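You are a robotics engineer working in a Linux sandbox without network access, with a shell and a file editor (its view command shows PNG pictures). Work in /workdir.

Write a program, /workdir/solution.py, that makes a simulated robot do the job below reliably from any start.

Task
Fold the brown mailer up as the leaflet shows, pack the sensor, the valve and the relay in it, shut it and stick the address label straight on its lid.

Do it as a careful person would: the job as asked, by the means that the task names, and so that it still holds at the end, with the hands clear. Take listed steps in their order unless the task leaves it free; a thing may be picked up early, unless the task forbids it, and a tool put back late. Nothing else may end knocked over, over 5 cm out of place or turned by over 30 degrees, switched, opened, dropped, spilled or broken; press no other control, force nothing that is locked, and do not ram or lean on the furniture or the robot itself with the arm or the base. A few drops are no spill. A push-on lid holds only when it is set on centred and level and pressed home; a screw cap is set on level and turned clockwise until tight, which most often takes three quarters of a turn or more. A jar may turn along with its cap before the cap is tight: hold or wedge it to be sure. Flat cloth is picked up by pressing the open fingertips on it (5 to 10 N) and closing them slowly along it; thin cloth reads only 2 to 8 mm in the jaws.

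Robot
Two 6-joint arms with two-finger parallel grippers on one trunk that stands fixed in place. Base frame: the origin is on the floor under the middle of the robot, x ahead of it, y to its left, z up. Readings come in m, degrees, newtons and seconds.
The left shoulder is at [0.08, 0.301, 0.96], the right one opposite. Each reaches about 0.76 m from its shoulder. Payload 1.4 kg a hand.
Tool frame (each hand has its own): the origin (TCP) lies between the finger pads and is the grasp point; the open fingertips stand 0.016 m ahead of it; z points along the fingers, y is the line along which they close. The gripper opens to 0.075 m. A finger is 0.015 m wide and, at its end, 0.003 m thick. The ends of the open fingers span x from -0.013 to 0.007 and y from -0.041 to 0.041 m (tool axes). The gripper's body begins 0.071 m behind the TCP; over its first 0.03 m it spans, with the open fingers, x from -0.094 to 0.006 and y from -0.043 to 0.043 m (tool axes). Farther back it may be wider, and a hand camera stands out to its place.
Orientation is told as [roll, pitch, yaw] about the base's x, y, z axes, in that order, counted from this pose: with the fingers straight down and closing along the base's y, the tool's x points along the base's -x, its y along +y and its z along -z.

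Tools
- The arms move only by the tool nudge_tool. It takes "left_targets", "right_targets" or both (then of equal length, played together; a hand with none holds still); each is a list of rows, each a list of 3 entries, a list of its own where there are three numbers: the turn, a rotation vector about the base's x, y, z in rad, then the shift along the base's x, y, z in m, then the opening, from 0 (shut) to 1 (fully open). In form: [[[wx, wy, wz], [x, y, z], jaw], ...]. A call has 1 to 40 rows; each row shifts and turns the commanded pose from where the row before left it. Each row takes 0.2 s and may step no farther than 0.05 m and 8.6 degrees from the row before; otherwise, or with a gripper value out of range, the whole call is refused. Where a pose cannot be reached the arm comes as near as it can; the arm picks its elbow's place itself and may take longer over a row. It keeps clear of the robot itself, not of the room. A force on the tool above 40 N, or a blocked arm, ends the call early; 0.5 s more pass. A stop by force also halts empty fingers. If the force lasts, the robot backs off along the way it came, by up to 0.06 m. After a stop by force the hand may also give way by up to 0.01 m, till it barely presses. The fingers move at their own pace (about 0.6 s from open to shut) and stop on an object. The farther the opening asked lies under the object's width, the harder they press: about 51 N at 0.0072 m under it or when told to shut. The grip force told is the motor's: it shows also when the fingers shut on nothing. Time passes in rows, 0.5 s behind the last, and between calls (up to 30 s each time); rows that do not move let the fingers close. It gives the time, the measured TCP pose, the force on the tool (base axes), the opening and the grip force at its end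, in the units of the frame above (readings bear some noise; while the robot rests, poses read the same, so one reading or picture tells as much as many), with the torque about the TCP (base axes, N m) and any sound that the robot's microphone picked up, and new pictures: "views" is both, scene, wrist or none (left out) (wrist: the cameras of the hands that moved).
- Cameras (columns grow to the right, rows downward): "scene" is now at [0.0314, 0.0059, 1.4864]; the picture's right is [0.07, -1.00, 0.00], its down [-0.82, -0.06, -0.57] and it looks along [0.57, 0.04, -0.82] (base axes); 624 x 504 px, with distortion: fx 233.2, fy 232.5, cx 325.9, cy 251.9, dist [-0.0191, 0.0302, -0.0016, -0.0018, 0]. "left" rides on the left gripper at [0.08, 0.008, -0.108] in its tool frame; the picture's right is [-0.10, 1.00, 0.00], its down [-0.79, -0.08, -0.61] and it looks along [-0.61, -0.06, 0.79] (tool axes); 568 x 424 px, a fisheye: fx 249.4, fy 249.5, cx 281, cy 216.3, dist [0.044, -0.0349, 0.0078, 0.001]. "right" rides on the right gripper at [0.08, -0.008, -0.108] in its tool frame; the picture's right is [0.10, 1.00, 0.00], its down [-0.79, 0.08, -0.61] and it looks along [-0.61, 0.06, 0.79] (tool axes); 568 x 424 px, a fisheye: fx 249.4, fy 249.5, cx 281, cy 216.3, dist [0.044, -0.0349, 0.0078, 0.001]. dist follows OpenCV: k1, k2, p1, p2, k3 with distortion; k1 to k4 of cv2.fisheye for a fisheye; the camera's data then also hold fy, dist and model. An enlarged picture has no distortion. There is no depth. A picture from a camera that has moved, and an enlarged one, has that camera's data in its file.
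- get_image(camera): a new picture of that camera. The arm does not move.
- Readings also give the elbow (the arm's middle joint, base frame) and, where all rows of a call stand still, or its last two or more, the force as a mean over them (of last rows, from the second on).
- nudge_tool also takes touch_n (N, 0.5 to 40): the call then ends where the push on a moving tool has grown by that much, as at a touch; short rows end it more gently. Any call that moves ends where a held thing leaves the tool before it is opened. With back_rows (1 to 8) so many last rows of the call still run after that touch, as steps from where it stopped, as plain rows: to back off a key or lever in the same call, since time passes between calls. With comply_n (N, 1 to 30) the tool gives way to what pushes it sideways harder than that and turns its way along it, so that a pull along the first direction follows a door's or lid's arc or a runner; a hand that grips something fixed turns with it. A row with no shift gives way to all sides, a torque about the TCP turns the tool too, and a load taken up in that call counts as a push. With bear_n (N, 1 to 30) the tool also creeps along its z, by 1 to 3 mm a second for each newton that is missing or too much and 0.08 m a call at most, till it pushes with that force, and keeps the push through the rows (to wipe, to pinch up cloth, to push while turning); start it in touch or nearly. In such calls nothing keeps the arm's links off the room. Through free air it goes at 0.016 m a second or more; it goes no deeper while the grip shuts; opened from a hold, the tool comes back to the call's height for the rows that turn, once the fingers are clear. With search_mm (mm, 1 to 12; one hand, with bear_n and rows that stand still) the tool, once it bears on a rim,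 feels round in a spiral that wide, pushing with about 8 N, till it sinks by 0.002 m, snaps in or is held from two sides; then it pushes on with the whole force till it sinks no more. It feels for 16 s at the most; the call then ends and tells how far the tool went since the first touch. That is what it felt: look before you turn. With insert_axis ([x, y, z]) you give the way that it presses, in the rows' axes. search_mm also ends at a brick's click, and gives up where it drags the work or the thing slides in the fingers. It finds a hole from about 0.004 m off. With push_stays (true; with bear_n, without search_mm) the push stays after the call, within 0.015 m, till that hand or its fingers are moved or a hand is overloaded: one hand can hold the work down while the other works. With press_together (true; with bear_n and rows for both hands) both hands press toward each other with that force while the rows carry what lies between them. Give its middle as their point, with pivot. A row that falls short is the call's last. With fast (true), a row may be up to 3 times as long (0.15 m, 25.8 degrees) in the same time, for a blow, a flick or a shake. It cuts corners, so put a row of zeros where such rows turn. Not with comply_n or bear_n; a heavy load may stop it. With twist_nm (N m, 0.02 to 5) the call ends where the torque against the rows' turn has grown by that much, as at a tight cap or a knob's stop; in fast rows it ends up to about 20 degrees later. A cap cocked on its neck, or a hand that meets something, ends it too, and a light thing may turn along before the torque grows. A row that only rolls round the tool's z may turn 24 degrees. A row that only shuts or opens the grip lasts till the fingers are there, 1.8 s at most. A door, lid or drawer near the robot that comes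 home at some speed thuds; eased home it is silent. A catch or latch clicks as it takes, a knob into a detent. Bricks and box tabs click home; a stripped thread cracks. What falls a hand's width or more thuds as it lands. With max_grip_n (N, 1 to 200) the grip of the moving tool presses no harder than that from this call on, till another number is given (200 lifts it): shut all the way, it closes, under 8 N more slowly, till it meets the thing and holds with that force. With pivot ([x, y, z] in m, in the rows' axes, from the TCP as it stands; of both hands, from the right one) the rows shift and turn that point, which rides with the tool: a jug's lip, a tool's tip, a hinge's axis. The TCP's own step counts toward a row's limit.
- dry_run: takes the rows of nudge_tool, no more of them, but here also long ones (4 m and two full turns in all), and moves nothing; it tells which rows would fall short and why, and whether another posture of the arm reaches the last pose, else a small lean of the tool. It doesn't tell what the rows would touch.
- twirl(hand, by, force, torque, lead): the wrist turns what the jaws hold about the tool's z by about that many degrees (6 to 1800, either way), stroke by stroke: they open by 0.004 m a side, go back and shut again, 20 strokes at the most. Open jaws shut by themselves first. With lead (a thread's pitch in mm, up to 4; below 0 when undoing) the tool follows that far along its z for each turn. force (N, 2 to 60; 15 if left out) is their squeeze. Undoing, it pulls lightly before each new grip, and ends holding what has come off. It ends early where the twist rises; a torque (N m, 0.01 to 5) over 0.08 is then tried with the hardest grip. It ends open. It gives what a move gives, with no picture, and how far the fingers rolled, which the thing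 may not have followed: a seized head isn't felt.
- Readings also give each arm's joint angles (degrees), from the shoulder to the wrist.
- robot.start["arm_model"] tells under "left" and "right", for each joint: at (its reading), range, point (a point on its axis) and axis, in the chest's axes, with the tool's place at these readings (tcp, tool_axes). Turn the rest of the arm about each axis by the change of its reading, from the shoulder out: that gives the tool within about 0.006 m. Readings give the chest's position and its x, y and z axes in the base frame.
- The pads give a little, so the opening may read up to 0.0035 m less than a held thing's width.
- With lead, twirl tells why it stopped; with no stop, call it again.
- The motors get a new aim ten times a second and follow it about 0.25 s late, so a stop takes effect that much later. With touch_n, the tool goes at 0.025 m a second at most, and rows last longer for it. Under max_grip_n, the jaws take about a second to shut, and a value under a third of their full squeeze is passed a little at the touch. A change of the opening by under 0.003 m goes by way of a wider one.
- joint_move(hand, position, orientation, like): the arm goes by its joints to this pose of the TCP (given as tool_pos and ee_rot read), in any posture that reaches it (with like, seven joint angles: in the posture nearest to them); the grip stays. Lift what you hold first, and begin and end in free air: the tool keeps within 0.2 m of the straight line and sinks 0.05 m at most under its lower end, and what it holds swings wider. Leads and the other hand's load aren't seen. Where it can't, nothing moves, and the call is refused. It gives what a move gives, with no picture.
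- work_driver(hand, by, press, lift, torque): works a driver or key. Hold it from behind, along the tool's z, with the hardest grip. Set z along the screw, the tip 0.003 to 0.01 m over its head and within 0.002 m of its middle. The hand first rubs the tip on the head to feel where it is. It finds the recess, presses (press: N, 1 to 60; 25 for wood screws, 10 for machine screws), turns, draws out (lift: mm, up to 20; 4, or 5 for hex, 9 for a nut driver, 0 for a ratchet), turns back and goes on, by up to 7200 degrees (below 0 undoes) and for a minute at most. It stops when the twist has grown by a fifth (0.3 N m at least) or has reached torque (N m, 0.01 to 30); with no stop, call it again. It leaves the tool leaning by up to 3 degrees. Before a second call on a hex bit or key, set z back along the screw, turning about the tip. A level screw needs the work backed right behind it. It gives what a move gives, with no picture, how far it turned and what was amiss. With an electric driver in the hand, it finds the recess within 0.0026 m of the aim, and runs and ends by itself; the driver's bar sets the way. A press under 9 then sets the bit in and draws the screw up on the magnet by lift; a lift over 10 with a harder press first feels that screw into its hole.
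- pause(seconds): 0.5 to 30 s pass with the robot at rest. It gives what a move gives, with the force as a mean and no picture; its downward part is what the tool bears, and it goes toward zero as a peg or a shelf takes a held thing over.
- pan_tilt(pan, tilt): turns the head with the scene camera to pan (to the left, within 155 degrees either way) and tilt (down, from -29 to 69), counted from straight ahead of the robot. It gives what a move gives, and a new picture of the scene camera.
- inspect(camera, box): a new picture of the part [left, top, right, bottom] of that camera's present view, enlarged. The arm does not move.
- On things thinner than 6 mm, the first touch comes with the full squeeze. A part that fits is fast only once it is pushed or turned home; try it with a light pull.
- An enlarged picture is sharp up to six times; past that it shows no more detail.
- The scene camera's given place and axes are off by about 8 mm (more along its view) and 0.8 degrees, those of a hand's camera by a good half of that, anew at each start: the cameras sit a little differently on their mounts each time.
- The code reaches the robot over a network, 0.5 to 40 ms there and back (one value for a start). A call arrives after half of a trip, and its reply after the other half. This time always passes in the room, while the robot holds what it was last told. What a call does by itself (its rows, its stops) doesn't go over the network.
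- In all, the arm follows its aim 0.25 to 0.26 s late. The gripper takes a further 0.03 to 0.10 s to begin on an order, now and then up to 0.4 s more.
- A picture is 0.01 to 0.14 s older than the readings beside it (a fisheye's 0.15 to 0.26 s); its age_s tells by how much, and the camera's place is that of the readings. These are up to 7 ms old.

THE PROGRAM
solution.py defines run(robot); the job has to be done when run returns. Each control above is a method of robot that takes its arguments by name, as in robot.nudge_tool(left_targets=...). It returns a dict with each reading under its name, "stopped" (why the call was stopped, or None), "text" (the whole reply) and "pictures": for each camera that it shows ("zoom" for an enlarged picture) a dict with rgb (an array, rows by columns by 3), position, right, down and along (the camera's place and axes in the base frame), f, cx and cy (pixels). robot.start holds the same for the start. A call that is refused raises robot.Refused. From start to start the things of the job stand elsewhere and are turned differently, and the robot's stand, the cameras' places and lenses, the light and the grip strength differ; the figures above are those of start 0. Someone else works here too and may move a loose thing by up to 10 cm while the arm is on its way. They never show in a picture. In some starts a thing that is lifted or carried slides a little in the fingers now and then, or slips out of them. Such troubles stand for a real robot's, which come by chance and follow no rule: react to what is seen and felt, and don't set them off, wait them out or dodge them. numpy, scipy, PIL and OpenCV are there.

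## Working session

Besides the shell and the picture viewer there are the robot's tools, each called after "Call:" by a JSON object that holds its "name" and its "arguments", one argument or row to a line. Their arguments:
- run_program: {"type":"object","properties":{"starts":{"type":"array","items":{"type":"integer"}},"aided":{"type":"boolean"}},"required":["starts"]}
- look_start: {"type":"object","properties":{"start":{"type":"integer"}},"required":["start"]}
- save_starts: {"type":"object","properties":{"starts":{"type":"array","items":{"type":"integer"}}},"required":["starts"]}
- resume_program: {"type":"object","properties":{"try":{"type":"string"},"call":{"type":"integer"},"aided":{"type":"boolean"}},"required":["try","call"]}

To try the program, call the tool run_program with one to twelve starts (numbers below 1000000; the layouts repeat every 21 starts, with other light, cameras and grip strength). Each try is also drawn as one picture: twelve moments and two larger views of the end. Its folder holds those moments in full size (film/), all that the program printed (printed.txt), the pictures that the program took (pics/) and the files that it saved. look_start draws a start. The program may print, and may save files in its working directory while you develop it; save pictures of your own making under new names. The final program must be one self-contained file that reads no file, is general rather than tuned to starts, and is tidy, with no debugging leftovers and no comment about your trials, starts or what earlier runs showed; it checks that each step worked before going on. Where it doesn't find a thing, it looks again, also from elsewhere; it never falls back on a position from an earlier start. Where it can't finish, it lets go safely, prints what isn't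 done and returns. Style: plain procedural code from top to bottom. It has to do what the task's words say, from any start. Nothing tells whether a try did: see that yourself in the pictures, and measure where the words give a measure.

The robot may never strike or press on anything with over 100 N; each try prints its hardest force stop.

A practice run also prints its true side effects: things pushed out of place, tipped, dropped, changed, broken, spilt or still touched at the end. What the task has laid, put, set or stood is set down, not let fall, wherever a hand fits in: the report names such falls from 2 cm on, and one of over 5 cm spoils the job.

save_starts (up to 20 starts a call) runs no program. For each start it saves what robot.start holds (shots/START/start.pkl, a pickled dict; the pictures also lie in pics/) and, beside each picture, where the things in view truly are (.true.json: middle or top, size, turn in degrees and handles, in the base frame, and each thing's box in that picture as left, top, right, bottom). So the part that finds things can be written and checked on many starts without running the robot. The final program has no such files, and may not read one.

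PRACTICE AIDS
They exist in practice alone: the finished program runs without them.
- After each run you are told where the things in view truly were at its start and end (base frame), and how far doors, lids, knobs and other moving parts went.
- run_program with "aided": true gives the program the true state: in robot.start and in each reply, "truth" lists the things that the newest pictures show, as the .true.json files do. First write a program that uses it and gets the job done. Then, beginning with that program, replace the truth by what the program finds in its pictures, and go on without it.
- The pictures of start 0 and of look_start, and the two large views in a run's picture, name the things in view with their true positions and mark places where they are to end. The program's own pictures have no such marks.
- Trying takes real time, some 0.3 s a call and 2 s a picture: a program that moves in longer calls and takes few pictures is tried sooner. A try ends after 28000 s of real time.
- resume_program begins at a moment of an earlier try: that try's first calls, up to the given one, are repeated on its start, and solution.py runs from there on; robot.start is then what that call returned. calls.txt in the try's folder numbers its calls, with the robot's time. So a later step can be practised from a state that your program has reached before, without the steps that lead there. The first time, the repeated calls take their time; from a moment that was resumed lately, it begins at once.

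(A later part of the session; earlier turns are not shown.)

```bash
cd /workdir; cat src/j_job.py src/z_run.py; cat dev/cs.py
```

```text
# ---------------------------------------------------------------- the job

def survey():
    travel(**{h: [aside(h)] for h in SIDE})
    calibrate(*find_mailer())
    S['view'] = picture('scene')
    look(moved=3, half=330)
    find_table()
    S['parts'] = {}
    find_parts(*PARTS)
    map_room(S['parts'].values())


def fold_back_ear(h):
    name = 'back_ear' + LETTER[h]
    for _ in range(4):
        if fold(name) < 75:
            crease_back_ear(h)
            check(**{name: 30})
    require(fold(name) >= 75, 'a back ear does not stay up')


def fold_front_wall():
    if fold('front') < 6:
        start_front_crease()
        check(front=4)
        require(fold('front') > 5, 'the front wall does not stay off the table')
    for _ in range(2):
        if fold('front') < 60 or see_front_wall() < 82:
            crease_front()
            check(front=8, front_earL=15, front_earR=15)
            require(see_front_wall() > 30, 'the finger has missed the front wall')
    require(fold('front') > 72, 'the front wall does not stay up')


def fold_front_ear(h):
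    if see_front_ear(h) < 75:
        crease_front_ear(h)
        check(front=3)
    require(see_front_ear(h) >= 75, 'a front ear does not stay in')


def first_hand():
    return 'right' if S['place'][1, 3] > 35 else 'left'


def raise_first_flap():
    h = first_hand()
    S['place'] = flat_pose(min(S['place'][0, 3], max(397, S['front'] + 68)), S['place'][1, 3], -90)
    drag_box(S['place'], 2.2)
    crease_side(h)
    lift(**{h: OPEN, OTHER[h]: 36})
    check(**{'outer' + LETTER[h]: 18})
    require(fold('outer' + LETTER[h]) > 28, 'a side flap does not stay up')


def fold_side(first):
    h = first_hand() if first else OTHER[first_hand()]
    if fold('top' + LETTER[h]) == 0:
        S['clicks'] = 0
        roll_side(h, raise_back(OTHER[h]) if first else crease_side(h))
    check(10, back=4, lid=3)
    if S['clicks'] < 2 and not flap_shows(h):
        press_side(h)
        check(back=3, lid=3)
    require(not flap_shows(h), 'a side wall does not stay down')


def place_box():
    S['place'] = S['later']
    drag_box(S['place'])


def fold_wings():
    turn_wings()
    check(10, lid=4, wingL=15, wingR=15)
    require(min(fold('wingL'), fold('wingR')) > 35, 'a wing does not stay in')


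def square_wings():
    for h in 2 * list(SIDE):
        if fold('wing' + LETTER[h]) < 83:
            flatten_wing(h)
            check(10, lid=4, wingL=12, wingR=12)
    require(min(fold('wingL'), fold('wingR')) >= 83, 'a wing does not stay square to the lid')


def fold_tuck():
    hold = hold_rim()
    turn_tuck(hold)
    tip_lid(hold)
    check(12, back=3, lid=6, tuck=6)
    require(fold('tuck') > 35, 'the tuck flap does not stay bent')


def shut_lid():
    if 38 < lid_angle() < 68:
        raise_lid(hold_rim())
        check(12, lid=10, tuck=10, wingL=12, wingR=12)
    for angle in (52, 58):
        if lid_angle() < 16:
            square_wings()
            tip_lid(hold_rim(), angle)
            check(12, back=3, lid=6, tuck=6)
    require(lid_angle() > 12, 'the lid does not stay tipped')
    hold = hold_rim()
    if lid_angle() < 68:
        view_lid()
        tuck_in(hold)
    else:
        travel(left=[shifted(on_lid(lid_angle(), -10, 0, 66), [-20, 0, 60], jaw=66)])
    press_lid(hold)
    see_lid()
    require(lid_angle() > SHUT, 'the lid does not stay shut')


def stick_label():
    if not S['pinch'] and lid_angle() <= SHUT:
        shut_lid()
    if not S['pinch'] and label_on_lid() is None:
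        take_label()
    if S['pinch']:
        lay_label()
    press_label()


# Each step: what it does, its function and arguments, and the folds that are unsure when it has failed.
STEPS = (('finding the things', survey, [], []),
         ('placing the blank', place_blank, [], []),
         ('the left back ear', fold_back_ear, ['left'], ['back_earL']),
         ('the front wall', fold_front_wall, [], ['front', 'front_earL', 'front_earR']),
         ('the right back ear', fold_back_ear, ['right'], ['back_earR']),
         ('the left front ear', fold_front_ear, ['left'], []),
         ('the right front ear', fold_front_ear, ['right'], []),
         ('the first side flap', raise_first_flap, [], ['outerL', 'outerR']),
         ('the first side wall', fold_side, [True], ['back']),
         ('the second side wall', fold_side, [False], ['back']),
         ('placing the box', place_box, [], []),
         *[('packing the ' + name, pack, [name], []) for name in SLOTS],
         ('placing the packed box', place_box, [], []),
         ('the wings', fold_wings, [], ['lid', 'wingL', 'wingR']),
         ('squaring the wings', square_wings, [], ['wingL', 'wingR']),
         ('the tuck flap', fold_tuck, [], ['lid', 'tuck']),
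         ('shutting the lid', shut_lid, [], []),
         ('the label', stick_label, [], []))


def withdraw():
    """Puts a carried part back, lets go of the card and parks the hands; the label stays between the fingers."""
    for h in SIDE:
        S[h].update(trim=np.zeros(6), local=np.zeros(6))
        S[h]['way'] = way(tool_pose(h))
    if S['carried'] and gap(S['carried'][0]) > 10:
        h, part, slant = S['carried']
        move(step=15, **{h: [shifted(S[h]['way'], max(0, 100 - where(h)[2]) * Z), gripping(part, slant, 90)]})
        lower(h, part, slant)
    ways = {}
    for h in SIDE:
        w = {**S[h]['way'], 'jaw': 0 if h == 'right' and S['pinch'] else min(gap(h) + 18, OPEN)}
        up = np.clip(220 - where(h)[2], 0, 120)
        ways[h] = [w] * 3 + [backed(w, up / 4), shifted(backed(w, up / 4), [-up / 3 * SIDE[h], 0, up])]
    move(step=15, **ways)
    travel(**{h: [parked(h) | {'jaw': None}] for h in SIDE})


def look_anew(unsure):
    """Finds the mailer and its unsure folds again, and brings it back to its place."""
    if fold('lid') > 15 and not unsure:
        choose(dict(lid=10, tuck=10), *[dict(lid=lid + 90 - fold('back'), tuck=tuck) for lid, tuck in ((18, 55), (52, 55), (90, 85))])
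        see_lid()
    elif 'back' in unsure and fold('topL') + fold('topR') == 0:
        park()
        choose(dict(floor=8, back=15), dict(floor=0), dict(floor=22, back=22))
    elif S['place'] is not None:
        check(15, **dict.fromkeys(unsure, 35))
        if apart(S['box'], S['place']) > 45 and fold('front') > 70:
            drag_box(S['place'])
        elif apart(S['box'], S['place']) > 45 and S['folds']:
            slide_to(station(S['place']), 1)


def attempt(step, arguments, unsure):
    """Does a step, four times at the most; tells whether it worked."""
    for again in (False, True, True, True):
        try:
            if again:
                withdraw()
                look_anew(unsure)
            step(*arguments)
            return True
        except Exception as trouble:
            debug(traceback.format_exc())
            print('Trouble:', trouble)
    return False


def run(robot):
    begin(robot)
    for number, (_, *step) in enumerate(STEPS):
        if not attempt(*step):
            print('Not done:', ', '.join(what for what, *_ in STEPS[number:]))
            try:
                withdraw()
            except Exception as trouble:
                print('The hands are not clear:', trouble)
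            return
    print('The mailer is folded, packed, shut and labelled.')
"cs.py prefix: heights of the side flap while the pad goes under it"
exec(open('/workdir/scratch/lg.py').read())
import sys,glob
for pre in sys.argv[1:]:
  for d in sorted(glob.glob('/workdir/runs/%s_start*'%pre)):
    run=d.split('/')[-1]; t=open(d+'/dbg.txt').read()
    ns=[int(n) for n in re.findall(r'\[(\d+)\] down(?: \||\n|  )',t)]
    if not ns: continue
    L=load(run); out=[]
    for n in ns:
        r=L[n-2][1]; T={x['name']:x for x in r.get('truth') or []}
        z=lambda k:round(1000*T[k]['middle'][2]-741) if k in T else None
        h='left' if r['left_finger_gap']>0.05 else 'right'; g=OTHER[h]
        out.append(f"{h[0]}: inner {z('brown mailer %s inner wall'%h)} outer {z('brown mailer %s outer wall'%h)} floor {z('brown mailer')} far {z('brown mailer %s outer wall'%g)} grip {r[g+'_gripper_force']:.0f} gap {1000*r[g+'_finger_gap']:.1f};")
    print(run,*out)
```

```bash
cd /workdir; cat src/a_base.py src/d_move.py; cat scratch/lg.py
```

```text
import itertools
import re

import numpy as np
import cv2
from scipy.optimize import least_squares
from scipy.spatial.transform import Rotation

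# Lengths are in mm, angles in degrees, forces in N. A pose is a 4 x 4 matrix.

TABLE = 740.0
SIDE = {'left': 1, 'right': -1}
S = {}


# ---------------------------------------------------------------- geometry

def sin(a):
    return np.sin(np.radians(a))


def cos(a):
    return np.cos(np.radians(a))


def unit(v):
    v = np.asarray(v, float)
    return v / (np.linalg.norm(v, axis=-1, keepdims=True) + 1e-12)


def shift(*p):
    T = np.eye(4)
    T[:3, 3] = np.ravel(p)
    return T


def turn(axis, angle, about=(0, 0, 0)):
    """The pose that turns by angle round the axis through a point."""
    T = np.eye(4)
    T[:3, :3] = cv2.Rodrigues(unit(axis) * np.radians(angle))[0]
    T[:3, 3] = about - T[:3, :3] @ about
    return T


def twist(v):
    """The pose made of a shift v[:3] and a rotation vector v[3:]."""
    return shift(v[:3]) @ turn(v[3:], np.linalg.norm(v[3:]))


def rotvec(T):
    return np.degrees(Rotation.from_matrix(T[:3, :3]).as_rotvec())


def inv(T):
    return np.linalg.inv(T)


def at(T, p):
    return np.asarray(p, float) @ T[:3, :3].T + T[:3, 3]


def flat_pose(x, y, yaw, z=TABLE):
    return shift(x, y, z) @ turn(Z, yaw)


def heading(T):
    return np.degrees(np.arctan2(T[1, 0], T[0, 0]))


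def wrap(a, period=360):
    return (a + period / 2) % period - period / 2


X, Y, Z = np.eye(3)
DOWN = np.diag([-1.0, 1, -1, 1])


# ---------------------------------------------------------------- the arms' joints

def chain(h, q):
    """A point on each joint's axis, the axes, and the tool's pose."""
    s = SIDE[h]
    base = shift(60, 300 * s, 960) @ turn(Z, -s * q[0])
    upper = base @ shift(20, 0, 0) @ turn(Y, q[1])
    fore = upper @ shift(0, 0, 264) @ turn(Y, q[2] - 90)
    wrist = fore @ shift(245, 0, 60) @ turn(Y, q[3] - 90)
    hand = wrist @ shift(0, 0, -74) @ turn(X, s * (q[4] - 90)) @ turn(Z, s * q[5]) @ DOWN
    points = np.array([T[:3, 3] for T in (base, upper, fore, wrist, hand, hand)])
    axes = np.array([-s * Z, base[:3, 1], base[:3, 1], base[:3, 1], s * wrist[:3, 0], -s * hand[:3, 2]])
    return points, axes, hand @ shift(44, 0, 166.3)


def forward(h, q):
    return chain(h, q)[2]


def joints_for(h, T):
    s = SIDE[h]
    w = at(T, [-44, 0, -166.3]) - [60, 300 * s, 960]
    yaw = np.degrees(np.arctan2(w[1], w[0]))
    pitch, roll, spin = Rotation.from_matrix((turn(Z, -yaw) @ T @ DOWN)[:3, :3]).as_euler('YXZ', degrees=True)
    v = np.array([np.hypot(w[0], w[1]) - 20 + 74 * sin(pitch), w[2] + 74 * cos(pitch)])
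    fore = np.hypot(245, 60)
    bend = np.degrees(np.arccos(np.clip((v @ v - 264 ** 2 - fore ** 2) / (2 * 264 * fore), -1, 1)))
    q2 = np.degrees(np.arctan2(v[0], v[1]) - np.arctan2(fore * sin(bend), 264 + fore * cos(bend)))
    q3 = bend + np.degrees(np.arctan2(60, 245))
    return np.array([-s * yaw, q2, q3, pitch + 180 - q2 - q3, s * roll + 90, s * spin])


def read_pose(h, reply):
    T = shift(1000 * np.array(reply[h + '_tool_pos']))
    T[:3, :3] = Rotation.from_euler('xyz', reply[h + '_ee_rot'], degrees=True).as_matrix()
    return T @ DOWN


# ---------------------------------------------------------------- moving the arms

LOW = np.array([-148, -88, 15, -88, 2, -118.0])
HIGH = np.array([173, 118, 175, 88, 178, 118.0])
STIFFNESS = np.radians([80, 80, 80, 10, 10, 10]) * 1000  # N mm a degree
FRICTION = np.array([0.35, 1.15, 0.9, 0.85, 0.65, 0.62])  # degrees by which a joint trails its command
TIP = np.array([0, 0, 16.0])
OPEN = 75.0


class Failed(Exception):
    """A step did not work."""


def require(condition, trouble):
    if not condition:
        raise Failed(trouble)


def call(name, **arguments):
    reply = getattr(S['robot'], name)(**arguments)
    if 'left_tool_pos' in reply:
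        S['reply'] = reply
    S['clicks'] += reply['text'].count('click')
    return reply


def begin(robot):
    S.update(robot=robot, reply=robot.start, box=np.eye(4), folds={}, scene=np.eye(4), place=None, carried=None, pinch=None,
             clicks=0)
    for h in SIDE:
        T = read_pose(h, robot.start)
        S[h] = dict(command=T, q=joints_for(h, T), lead=np.zeros(6), offsets=np.zeros(6), local=np.zeros(6),
                    trim=np.zeros(6), jaw=OPEN, way=way(T), mount=MOUNT[h])


def read_joints(h):
    return joints_for(h, read_pose(h, S['reply']))


def tool_pose(h):
    """Where the hand truly is."""
    return twist_at(forward(h, read_joints(h) + S[h]['offsets']), S[h]['local'])


def twist_at(T, v):
    """A tool pose shifted by v[:3] and turned by v[3:] about its tip, in base axes."""
    return shift(v[:3]) @ turn(v[3:], np.linalg.norm(v[3:]), at(T, TIP)) @ T


def gap(h):
    return 1000 * S['reply'][h + '_finger_gap']


def way(pose, point=TIP, force=(0, 0, 0), jaw=None, free=False):
    """A pose to pass, with the force that the tool's point is to push with; a free one is reached joint by joint."""
    return dict(pose=pose, point=np.array(point, float), force=np.array(force, float), jaw=jaw, free=free)


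def aim(place, fingers, closing, point=TIP, force=(0, 0, 0), frame=None, **more):
    """The way that puts a point of the tool at a place; everything is given in the mailer's axes or another frame."""
    frame = S['box'] if frame is None else frame
    z = unit(fingers)
    y = unit(closing - z * (z @ closing))
    T = np.eye(4)
    T[:3, :3] = np.column_stack([np.cross(y, z), y, z])
    return way(frame @ shift(place) @ T @ shift(-np.array(point)), point, frame[:3, :3] @ force, **more)


def shifted(w, by=(0, 0, 0), force=None, frame=None, **more):
    """The same way, moved along the mailer's axes or with another force."""
    R = (S['box'] if frame is None else frame)[:3, :3]
    return {**w, 'pose': shift(R @ by) @ w['pose'], 'force': w['force'] if force is None else R @ force,
            'jaw': None, 'free': False, **more}


def margin(h, pose):
    """By how many degrees the joints stay inside their ranges."""
    q = joints_for(h, pose) - S[h]['offsets']
    return min((q - LOW).min(), (HIGH - q).min(), q[2] - 20)


def leeway(h, pose, trunk=193):
    """How much room a pose leaves at the joints, over the table and before the trunk; 3 mm count as a degree."""
    x, y, z = np.vstack([chain(h, joints_for(h, pose))[0][3:5], at(pose, [[88, 0, -120], [-96, 45, -70], [-96, -45, -70]])]).T
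    ahead = np.where(abs(y) > 230, 99, x - trunk + 20 * (z > 1010))
    return min(margin(h, pose), (z.min() - TABLE - 13) / 3, ahead.min() / 3)


def between(h, a, b, step):
    """The ways of single rows from a to b."""
    start, end = at(a['pose'], b['point']), at(b['pose'], b['point'])
    spin = rotvec(b['pose'] @ inv(a['pose']))
    qa, qb = joints_for(h, a['pose']), joints_for(h, b['pose'])
    angle = np.linalg.norm(qb - qa) if b['free'] else np.linalg.norm(spin)
    n = int(max(np.linalg.norm(end - start) / step, angle / min(7.5, 0.6 * step),
                np.linalg.norm(b['force'] - a['force']) / 2.5)) + 1
    ways = []
    for t in np.arange(1, n + 1) / n:
        pose = shift(t * (end - start)) @ turn(spin, t * np.linalg.norm(spin), start) @ a['pose']
        if b['free']:
            straight, pose = pose, forward(h, qa + t * (qb - qa))
            pose = shift(max(0, (at(straight, TIP) - at(pose, TIP))[2]) * Z) @ pose
        ways.append({**b, 'pose': pose, 'force': a['force'] + t * (b['force'] - a['force'])})
    return ways


def command_for(h, w):
    """The command that brings the soft, rubbing joints to a way."""
    arm = S[h]
    q = joints_for(h, twist_at(w['pose'], arm['trim'] - arm['local'])) - arm['offsets']
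    arm['lead'] = np.clip(arm['lead'] + 8 * (q - arm['q']), -FRICTION, FRICTION)
    arm['q'], arm['way'] = q, w
    points, axes, T = chain(h, q)
    load = np.cross(axes, at(T, w['point']) - points) @ w['force'] / STIFFNESS
    return forward(h, np.clip(q + arm['lead'] + load, LOW + 0.5, HIGH - 0.5))


def move(step=30, rest=0, options=None, **ways):
    """Takes one or both hands along their ways, by about step mm a row; two hands keep in time way by way."""
    goals = []
    for i in range(max(map(len, ways.values()))):
        paths = {h: between(h, S[h]['way'], w[i], step) if i < len(w) else [S[h]['way']] for h, w in ways.items()}
        n = max(map(len, paths.values()))
        for k in range(n):
            goals.append({})
            for h, path in paths.items():
                w = path[-(-(k + 1) * len(path) // n) - 1]
                S[h]['jaw'] = S[h]['jaw'] if w['jaw'] is None else w['jaw']
                goals[-1][h] = command_for(h, w), S[h]['jaw']
    play(goals + goals[-1:] * rest, options or {}, (step <= 15) + (step <= 30))


def play(goals, options, bumps):
    """Sends the hands through commanded poses and openings, going on after so many stops."""
    while goals:
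        rows, reached = {h: [] for h in goals[0]}, []
        command = {h: S[h]['command'] for h in rows}
        for i, goal in enumerate(goals):
            steps = {h: np.r_[(T - command[h])[:3, 3], rotvec(T @ inv(command[h]))] for h, (T, _) in goal.items()}
            parts = int(max(max(np.linalg.norm(v[:3]) / 49, np.linalg.norm(v[3:]) / 8.5) for v in steps.values())) + 1
            if len(reached) + parts > 40:
                break
            for _ in range(parts):
                for h, v in steps.items():
                    rows[h].append([list(np.radians(v[3:] / parts)), list(v[:3] / parts / 1000), goal[h][1] / OPEN])
                    command[h] = shift(v[:3] / parts) @ turn(v[3:], np.linalg.norm(v[3:]) / parts, command[h][:3, 3]) @ command[h]
                reached.append((i, dict(command)))
        reply = call('nudge_tool', **{h + '_targets': r for h, r in rows.items()}, **options)
        cut = re.search(r'(?:stopped in|as the arm can:) row (\d+)', reply['text'])
        row = int(cut[1]) - 1 if cut else len(reached) - 1
        for h in rows:
            before, goal = reached[row - 1][1][h] if row else S[h]['command'], reached[row][1][h]
            short = re.search(h + r' hand out of reach.*?short by ([\d.]+) m and ([\d.]+) deg', reply['text'])
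            S[h]['command'] = stopped_short(before, goal, short) if short else goal
        if 'out of reach' in reply['text'] and not reply['stopped']:
            require(all(apart(S[h]['command'], goals[reached[row][0]][h][0]) < 70 for h in rows), 'a hand cannot get to its place')
        goals = goals[reached[row][0] + (not reply['stopped']):]
        if reply['stopped']:
            goals = [{h: (S[h]['command'], S[h]['jaw']) for h in SIDE} | goal for goal in goals]
            for h in SIDE:
                S[h]['command'] = read_pose(h, reply)
            bumps -= 'held thing left' not in reply['stopped']
            require(bumps >= 0, 'a move ended short: ' + reply['stopped'])


def apart(a, b):
    """How far two poses are apart, with 3 mm for each degree."""
    return np.linalg.norm((b - a)[:3, 3]) + 3 * np.linalg.norm(rotvec(b @ inv(a)))


def stopped_short(a, b, short):
    """Where the command stands after a row from a to b has fallen short."""
    t = np.clip(1 - (1000 * float(short[1]) + 3 * float(short[2])) / (apart(a, b) + 1e-9), 0, 1)
    spin = rotvec(b @ inv(a))
    return shift(t * (b - a)[:3, 3]) @ turn(spin, t * np.linalg.norm(spin), a[:3, 3]) @ a


def miss(h):
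    """How far the tool's point is from its way, in the mailer's axes."""
    w = S[h]['way']
    return S['box'][:3, :3].T @ (at(tool_pose(h), w['point']) - at(w['pose'], w['point']))


def where(h, point=None):
    """The place of a point of the tool in the mailer's axes."""
    return at(inv(S['box']) @ tool_pose(h), S[h]['way']['point'] if point is None else point)


def settle(h, axes=(1, 1, 1), close=0.8, tries=3):
    """Corrects the command till the hand is on its way along the given axes of the mailer."""
    for _ in range(tries):
        off = S['box'][:3, :3] @ (miss(h) * axes)
        tilt = rotvec(tool_pose(h) @ inv(S[h]['way']['pose']))
        if np.linalg.norm(off) < close:
            return
        S[h]['trim'] = np.clip(S[h]['trim'] - 0.7 * np.r_[off, tilt], -25, 25)
        move(**{h: [S[h]['way']]})


def approach(h, ways):
    """Goes along ways twice, the second time corrected by what the hand has missed their end by."""
    move(step=8, **{h: ways})
    S[h]['trim'][:3] -= S['box'][:3, :3] @ miss(h)
    move(step=8, **{h: ways})


def travel(**ways):
    """Takes hands through free air."""
    for h in ways:
        S[h]['trim'] = np.zeros(6)
    move(step=45, **{h: [{**w, 'free': True} for w in path] for h, path in ways.items()})


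def parked(h):
    return way(shift(270, 400 * SIDE[h], 960) @ DOWN, jaw=OPEN)


def ready(h):
    """The way over the table from which a hand goes out to the parts."""
    return way(shift(330, min(330, S['edge'] - 110) if h == 'left' else -330, 920) @ DOWN)


def aside(h):
    """The way on which an arm hides nothing of the table."""
    return way(shift(200, 470 * SIDE[h], 1010) @ turn(Z, 30 * SIDE[h]) @ DOWN, jaw=OPEN)


exec(open('/workdir/dev/L.py').read())
def load(run):
    L=[]
    with open(f'/workdir/runs/{run}/log.pkl','rb') as f:
        while True:
            try: L.append(pickle.load(f))
            except EOFError: break
    return L
def state(run,ck):
    S.update(pickle.loads(zlib.decompress(base64.b64decode(open(f'/workdir/runs/{run}/ck_{ck}.txt').read()))))
def pics(run):
    out=[]
    for n,r in load(run):
        for k,p in r.get('pictures',{}).items():
            p=dict(p); p['rgb']=cv2.imdecode(p['rgb'],1); p['truth']={t['name']:t for t in r.get('truth') or []}; p['key']=k; out.append(p)
    return out
def bright(im,q=93): return np.clip(im*(225/np.percentile(im,q)),0,255).astype('u1')
```

```bash
cd /workdir; cat src/b_model.py src/c_see.py; ls runs | tail -40
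```

```text
# ---------------------------------------------------------------- the mailer
# Its own axes: the origin is under the middle of the floor, x runs along the front wall, y toward the lid.

CARD = 3.0


def mirrored(half):
    return half + [(-x, y) for x, y in half[::-1]]


def make_panels():
    """For each panel: its parent, a point of its crease, the crease's direction, and its outline in the flat blank."""
    notch = [(11 * cos(a), -124 + 11 * sin(a)) for a in (0, 25, 50, 75)]
    ear = [(90, 62.5), (141, 62.5), (144, 66), (144, 107), (120, 120.5), (90, 120.5)]
    wing = [(82.7, 126), (95, 128), (108, 136), (123, 153), (138, 176), (138, 214.5), (82.7, 233)]
    panels = {
        'floor': (None, (0, 59), -X, mirrored([(93, -59), (93, 59)])),
        'front': ('floor', (0, -59), -X, mirrored([(90, -59), (90, -124)] + notch)),
        'back': ('floor', (0, 59), X, mirrored([(90, 59), (90, 124)])),
        'lid': ('back', (0, 124), X, mirrored([(82.7, 124), (82.7, 239)])),
        'tuck': ('lid', (0, 239), X, mirrored([(77.5, 239), (77.5, 281), (72, 294), (60, 299)]))}
    for s, n in ((-1, 'L'), (1, 'R')):
        for name, parent, x, outline in (
                ('front_ear', 'front', 90, [(x, -y) for x, y in ear]),
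                ('back_ear', 'back', 90, ear),
                ('wing', 'lid', 82.7, wing),
                ('outer', 'floor', 93, [(93, -59), (99, -60.5), (158.5, -60.5), (158.5, 60.5), (99, 60.5), (93, 59)]),
                ('top', 'outer' + n, 158.5, [(158.5, -56.5), (165, -56.5), (165, 56.5), (158.5, 56.5)]),
                ('inner', 'top' + n, 165, [(165, -56.5), (227.7, -53.7), (227.7, -43), (230.5, -43), (230.5, -20),
                                          (227.7, -20), (227.7, 20), (230.5, 20), (230.5, 43), (227.7, 43),
                                          (227.7, 53.7), (165, 56.5)])):
            panels[name + n] = (parent, (s * x, 0), -s * Y, [(s * x, y) for x, y in outline])
    return panels


PANELS = make_panels()


def panel_poses(folds):
    """Where the folds take each panel of the flat blank."""
    poses = {None: np.eye(4)}
    for name, (parent, point, axis, _) in PANELS.items():
        poses[name] = poses[parent] @ turn(axis, folds.get(name, 0), np.array([*point, CARD / 2]))
    return poses


def make_rims():
    """Points along the outline of both faces of each panel, with the outline's direction."""
    rims = {}
    for name, (_, _, _, outline) in PANELS.items():
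        corners = np.array(outline, float)
        points, ways = [], []
        for a, b in zip(corners, np.roll(corners, -1, 0)):
            n = int(np.linalg.norm(b - a) / 4) + 1
            points += [a + (b - a) * k / n for k in range(n)]
            ways += [unit(b - a) * (k > 0) for k in range(n)]
        rims[name] = (np.array([[(*p, z) for p in points] for z in (0, CARD)]), np.array([(*w, 0) for w in ways]))
    return rims


def make_lines():
    """The dark lines on the inner face (creases, cuts and slots): their panel, the folds that spoil them, and points."""
    lines = [('floor', ['front'], (-85, -59), (85, -59)), ('floor', ['back'], (-85, 59), (85, 59)),
             ('back', ['lid'], (-78, 124), (78, 124)), ('lid', ['tuck'], (-73, 239), (73, 239))]
    for s, n in ((-1, 'L'), (1, 'R')):
        lines.append(('lid', ['wing' + n], (82.7 * s, 132), (82.7 * s, 228)))
        for t, wall in ((-1, 'front'), (1, 'back')):
            lines += [('floor', ['outer' + n], (86.7 * s, 22 * t), (86.7 * s, 41 * t)),
                      (wall, [wall + '_ear' + n], (90 * s, 67 * t), (90 * s, 117 * t)),
                      ('floor', [wall, wall + '_ear' + n, 'outer' + n], (100 * s, 61.5 * t), (138 * s, 61.5 * t))]
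    return [(panel, spoil, np.linspace((*a, CARD), (*b, CARD), int(np.hypot(*np.subtract(a, b)) / 4)))
            for panel, spoil, a, b in lines]


def make_flat():
    """The flat blank as a picture of panel numbers, 1 mm a pixel, with its origin at (250, 150)."""
    flat = np.zeros((470, 500), np.float32)
    for i, (_, _, _, outline) in enumerate(PANELS.values()):
        cv2.fillPoly(flat, [np.round(np.add(outline, (250, 150))).astype(np.int32)], i + 1)
    return flat


RIMS, LINES, FLAT = make_rims(), make_lines(), make_flat()


def hidden(points, eye, poses):
    """Which points a panel hides from the eye; all in the mailer's axes."""
    covered = np.zeros(len(points), bool)
    for i, name in enumerate(PANELS):
        T = shift(0, 0, -CARD / 2) @ inv(poses[name])
        p, e = at(T, points), at(T, eye)
        crossing = p + (e - p) * (p[:, 2:] / (p[:, 2:] - e[2] + 1e-9))
        u, v = np.clip(crossing[:, :2] + (250, 150), 0, (499, 469)).round().astype(int).T
        covered |= (p[:, 2] * e[2] < 0) & (abs(p[:, 2]) > 2.5) & (FLAT[v, u] == i + 1)
    return covered


# ---------------------------------------------------------------- pictures

def camera_pose(pic):
    T = shift(1000 * np.array(pic['position']))
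    u, _, v = np.linalg.svd(np.column_stack([pic['right'], pic['down'], pic['along']]))
    T[:3, :3] = u @ v
    return T


def project(pic, p):
    """Pixels of points given in the camera's axes."""
    x, y, z = np.moveaxis(p, -1, 0)
    k = pic.get('dist')
    if 'fish' in str(pic.get('model')):
        r = np.hypot(x, y) + 1e-9
        t = np.minimum(np.arctan2(r, z), 1.6)
        g = t * (1 + k[0] * t ** 2 + k[1] * t ** 4 + k[2] * t ** 6 + k[3] * t ** 8) / r
        x, y = x * g, y * g
    else:
        x, y = x / np.maximum(z, 1), y / np.maximum(z, 1)
        if k is not None:
            r = np.minimum(x * x + y * y, 4)
            g = 1 + k[0] * r + k[1] * r * r
            x, y = x * g + 2 * k[2] * x * y + k[3] * (r + 2 * x * x), y * g + k[2] * (r + 2 * y * y) + 2 * k[3] * x * y
    return np.stack([pic['cx'] + pic['f'] * x, pic['cy'] + pic.get('fy', pic['f']) * y], -1)


def sample(image, px):
    return cv2.remap(image, px.astype(np.float32), None, cv2.INTER_LINEAR, borderValue=0)


def prepare(pic):
    """Adds to a picture how brown each pixel is, how much like the table, and where it shows anything."""
    rgb = pic['rgb'].astype(np.float32)
    red, green, blue = np.moveaxis(cv2.GaussianBlur(rgb, (0, 0), 0.8) + 4, -1, 0)
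    warm, mid = np.log(red / blue), np.log(green / blue)
    valid = np.ones(warm.shape, np.uint8)
    if 'fish' in str(pic.get('model')):
        valid[:] = 0
        cv2.circle(valid, (int(pic['cx']), int(pic['cy'])), 268, 1, -1)
    grey = (valid > 0) & (blue > 50) & (warm < 0.1) & (warm > -0.45)
    if grey.any():
        warm, mid = warm - np.median(warm[grey]), mid - np.median(mid[grey])
    pic['brown'] = ((warm > 0.3) & (warm < 1.15) & (mid > 0.42 * warm) & (mid < 0.8 * warm)).astype(np.float32)
    ratio = np.median((blue / red)[pic['brown'] > 0]) if pic['brown'].any() else 0.55
    pic['pale'] = rgb[..., 2] - 0.8 * ratio * rgb[..., 0]
    pic['red'] = cv2.GaussianBlur(rgb[..., 0] - 0.4 * rgb[..., 2], (0, 0), 1)
    pic['warm'], pic['valid'] = warm, cv2.erode(valid, np.ones((5, 5), np.uint8), borderValue=0)
    return pic


def mailer_mask(pic, T, poses, scale=1):
    """The pixels that the mailer covers, with T leading from its axes to the camera's."""
    mask = np.zeros(np.multiply(pic['valid'].shape, scale), np.uint8)
    for name, (points, _) in RIMS.items():
        px = np.clip(project(pic, at(T @ poses[name], np.concatenate([points, points.mean(0)[None]]))), -3000, 3000)
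        for face in ((px + 0.5) * scale - 0.5) * 8:
            cv2.fillPoly(mask, [face.astype(np.int32)], 1, shift=3)
    return mask


def match_outline(pic, T, folds, reach):
    """Pairs points of the mailer's outline with the nearest border between card and background in the picture."""
    poses = panel_poses(folds)
    mask = mailer_mask(pic, T, poses, 2).astype(np.float32)
    names, points, px, normal = [], [], [], []
    for name, (rim, way) in RIMS.items():
        p = project(pic, at(T @ poses[name], rim))
        n = unit(project(pic, at(T @ poses[name], rim + way)) - p)[..., ::-1] * [1, -1]
        plus, minus = (sample(mask, (p + k * n) * 2 + 0.5) for k in (2.5, -2.5))
        n = n * np.sign(minus - plus)[..., None]
        outer = (np.sum((p - p[::-1]) * n, -1) > 0) & (abs(minus - plus) > 0.9)
        outer &= sample(mask, (p + 7 * n) * 2 + 0.5) < 0.1
        names += [name] * outer.sum()
        points.append(rim[outer]), px.append(p[outer]), normal.append(n[outer])
    names, points, px, normal = np.array(names), np.vstack(points), np.vstack(px), np.vstack(normal)
    if len(px) == 0:
        return names, points, px, normal, 0
    steps = np.arange(-reach - 6, reach + 6.1, 0.5)
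    line = px[:, None] + steps[:, None] * normal[:, None]
    pale, brown, valid = (sample(pic[k].astype(np.float32), line) for k in ('pale', 'brown', 'valid'))
    i = np.arange(12, len(steps) - 12)
    rise = (pale[:, i + 2] - pale[:, i - 2]) / (pale[:, i + 5] + 10).clip(10)
    good = (brown[:, i - 12] > 0.5) & (brown[:, i + 7] < 0.5) & (brown[:, i + 12] < 0.5) & (valid[:, i + 5] * valid[:, i - 12] > 0.9)
    rise = np.where(good & (rise > 0.1), pale[:, i + 2] - pale[:, i - 2], 0)
    best = np.argmax(rise / (1 + (steps[i] / reach) ** 2), 1)
    rows = np.arange(len(px))
    found = (rise[rows, best] > 0) & (best > 0) & (best < len(i) - 1)
    near = i[best][:, None] + np.arange(-3, 4)
    slope = (pale[rows[:, None], near + 1] - pale[rows[:, None], near - 1]).clip(1e-3) ** 2
    offset = (steps[near] * slope).sum(1) / slope.sum(1)
    seen = int(((valid[:, len(steps) // 2] > 0.9) & (brown[:, len(steps) // 2 - 12] > 0.5)).sum())
    return names[found], points[found], (px + offset[:, None] * normal)[found], normal[found], seen


def match_lines(pic, T, folds, reach):
    """Pairs points of the creases, cuts and slots in view with the nearest dark lines in the picture."""
    poses = panel_poses(folds)
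    lines = [line for line in LINES if all(abs(folds.get(name, 0)) < 8 for name in line[1])]
    if not lines:
        return np.array([], str), np.zeros((0, 3)), np.zeros((0, 2)), np.zeros((0, 2)), 0
    names = np.array([panel for panel, _, p in lines for _ in p])
    points = np.vstack([p for _, _, p in lines])
    here, along, across = (np.vstack([at(poses[panel], p + unit(p[1] - p[0]) @ R) for panel, _, p in lines])
                           for R in (np.zeros((3, 3)), np.eye(3), turn(Z, 90)[:3, :3]))
    px, along, across = (project(pic, at(T, p)) for p in (here, along, across))
    along = unit(along - px)
    normal = along[:, ::-1] * [1, -1]
    scale = abs(np.sum((across - px) * normal, 1))
    steps = np.arange(-reach - 1, reach + 1.1, 0.5)
    line = px[:, None] + steps[:, None] * normal[:, None]
    flank = (np.maximum(3, 5 * scale)[:, None] * normal)[:, None]
    middle, one, other = (sum(sample(pic['red'], line + k * flank + j * along[:, None]) for j in (-2, 0, 2)) for k in (0, 1, -1))
    clear = np.min([sample(pic['brown'] * pic['valid'], line + k * flank) for k in (1.3, -1.3)], 0) > 0.9
    depth = np.where(clear, 1 - middle / np.minimum(one, other).clip(10), 0)
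    best = np.argmax(depth / (1 + (steps / reach) ** 2), 1)
    deepest = depth[np.arange(len(px)), best]
    weight = (depth - 0.5 * deepest[:, None]).clip(0) * (abs(steps - steps[best, None]) < 2 + 3 * scale[:, None])
    offset = weight @ steps / (weight.sum(1) + 1e-9)
    seen = clear[:, len(steps) // 2] & (scale > 0.5) & ~hidden(here, inv(T)[:3, 3], poses)
    found = seen & (deepest > 0.05) & (best > 0) & (best < len(steps) - 1)
    return names[found], points[found], (px + offset[:, None] * normal)[found], normal[found], int(seen.sum())


def match(pic, T, folds, reach):
    edges, lines = match_outline(pic, T, folds, reach), match_lines(pic, T, folds, min(reach, 10))
    if reach > 12:
        return edges
    return (*[np.concatenate(pair) for pair in zip(edges[:4], lines[:4])], edges[4] + lines[4])


def outline_misses(pic, T, folds, pairs):
    names, points, px, normal, _ = pairs
    poses = panel_poses(folds)
    moved = np.empty_like(points)
    for name in set(names):
        moved[names == name] = at(poses[name], points[names == name])
    return np.sum((project(pic, at(T, moved)) - px) * normal, 1)


def fluting(pic, T, folds, name, edge):
    """How plainly a picture shows the card's flutes along the cut edge of a panel."""
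    points = np.concatenate([np.linspace(a, b, int(2 * np.hypot(*np.subtract(a, b)))) for a, b in zip(edge, edge[1:])])
    points = np.stack([np.c_[points, np.full(len(points), z)] for z in np.arange(-1.5, 4.6, 0.5)])
    line = sample(np.log(pic['rgb'][..., 0].astype(np.float32) + 6), project(pic, at(T @ panel_poses(folds)[name], points)))
    return np.median(abs(cv2.GaussianBlur(line, (7, 1), 1) - cv2.GaussianBlur(line, (31, 1), 6)), 1).max()


def fit_shape(pic, explain, spread):
    """Finds rough numbers v, within three times their spread, for which the mailer covers the brown of a picture."""
    worth = pic['brown'] - 0.4

    def score(v):
        (T,), folds = explain(v)
        return (mailer_mask(pic, T, panel_poses(folds)) * worth).sum() - 30 * np.sum((v / spread) ** 2)

    v = np.zeros(len(spread))
    for size in (1, 0.5, 0.25, 0.12):
        for step in size * np.diag(spread)[spread > 1.9]:
            v = max((v + k * step for k in (0, 1, -1, 2, -2)), key=score)
    return v


def fit_outline(pics, explain, spread, reaches, start=0):
    """Finds the numbers v, each about as large as its spread, for which explain(v) lays the mailer on the pictures.

    explain gives the mailer's pose in each camera, and its folds. Returned are v and the share of the
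    outline in view that fits.
    """
    spread = np.asarray(spread, float)
    v = np.zeros(len(spread)) + start
    centre = v * (abs(v) > spread)

    def misses(v):
        poses, folds = explain(v)
        return np.concatenate([outline_misses(p, T, folds, m) for p, T, m in zip(pics, poses, matches)])

    for reach in reaches:
        poses, folds = explain(v)
        matches = [match(p, T, folds, reach) for p, T in zip(pics, poses)]
        miss = misses(v)
        J = np.column_stack([(misses(v + 0.05 * e) - miss) / 0.05 for e in np.eye(len(v))])
        step = np.zeros(len(v))
        for width in reach * np.array([1, 0.6, 0.4, 0.3, 0.25, 0.25]):
            weight = 1 / (1 + ((miss + J @ step) / width) ** 2) ** 2 / (4 * width) ** 2
            information = J.T @ (J * weight[:, None])
            step = -np.linalg.solve(information + np.diag(spread ** -2), J.T @ (weight * miss) + (v - centre) / spread ** 2)
        v = v + step
    return v, (abs(misses(v)) < 1.3).sum() / max(sum(m[4] for m in matches), 100)


068_start35
068_start37
068_start39
068_start5
069_start23
069_start27
069_start29
069_start31
069_start32
069_start33
069_start35
069_start39
069_start42
069_start46
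069_start5
069_start55
070_start26
070_start34
070_start44
070_start45
070_start48
070_start52
070_start54
070_start56
070_start58
070_start60
070_start63
070_start67
071_start20
071_start64
071_start65
071_start66
071_start69
071_start70
071_start72
071_start73
071_start77
071_start79
071_start81
071_start84
```

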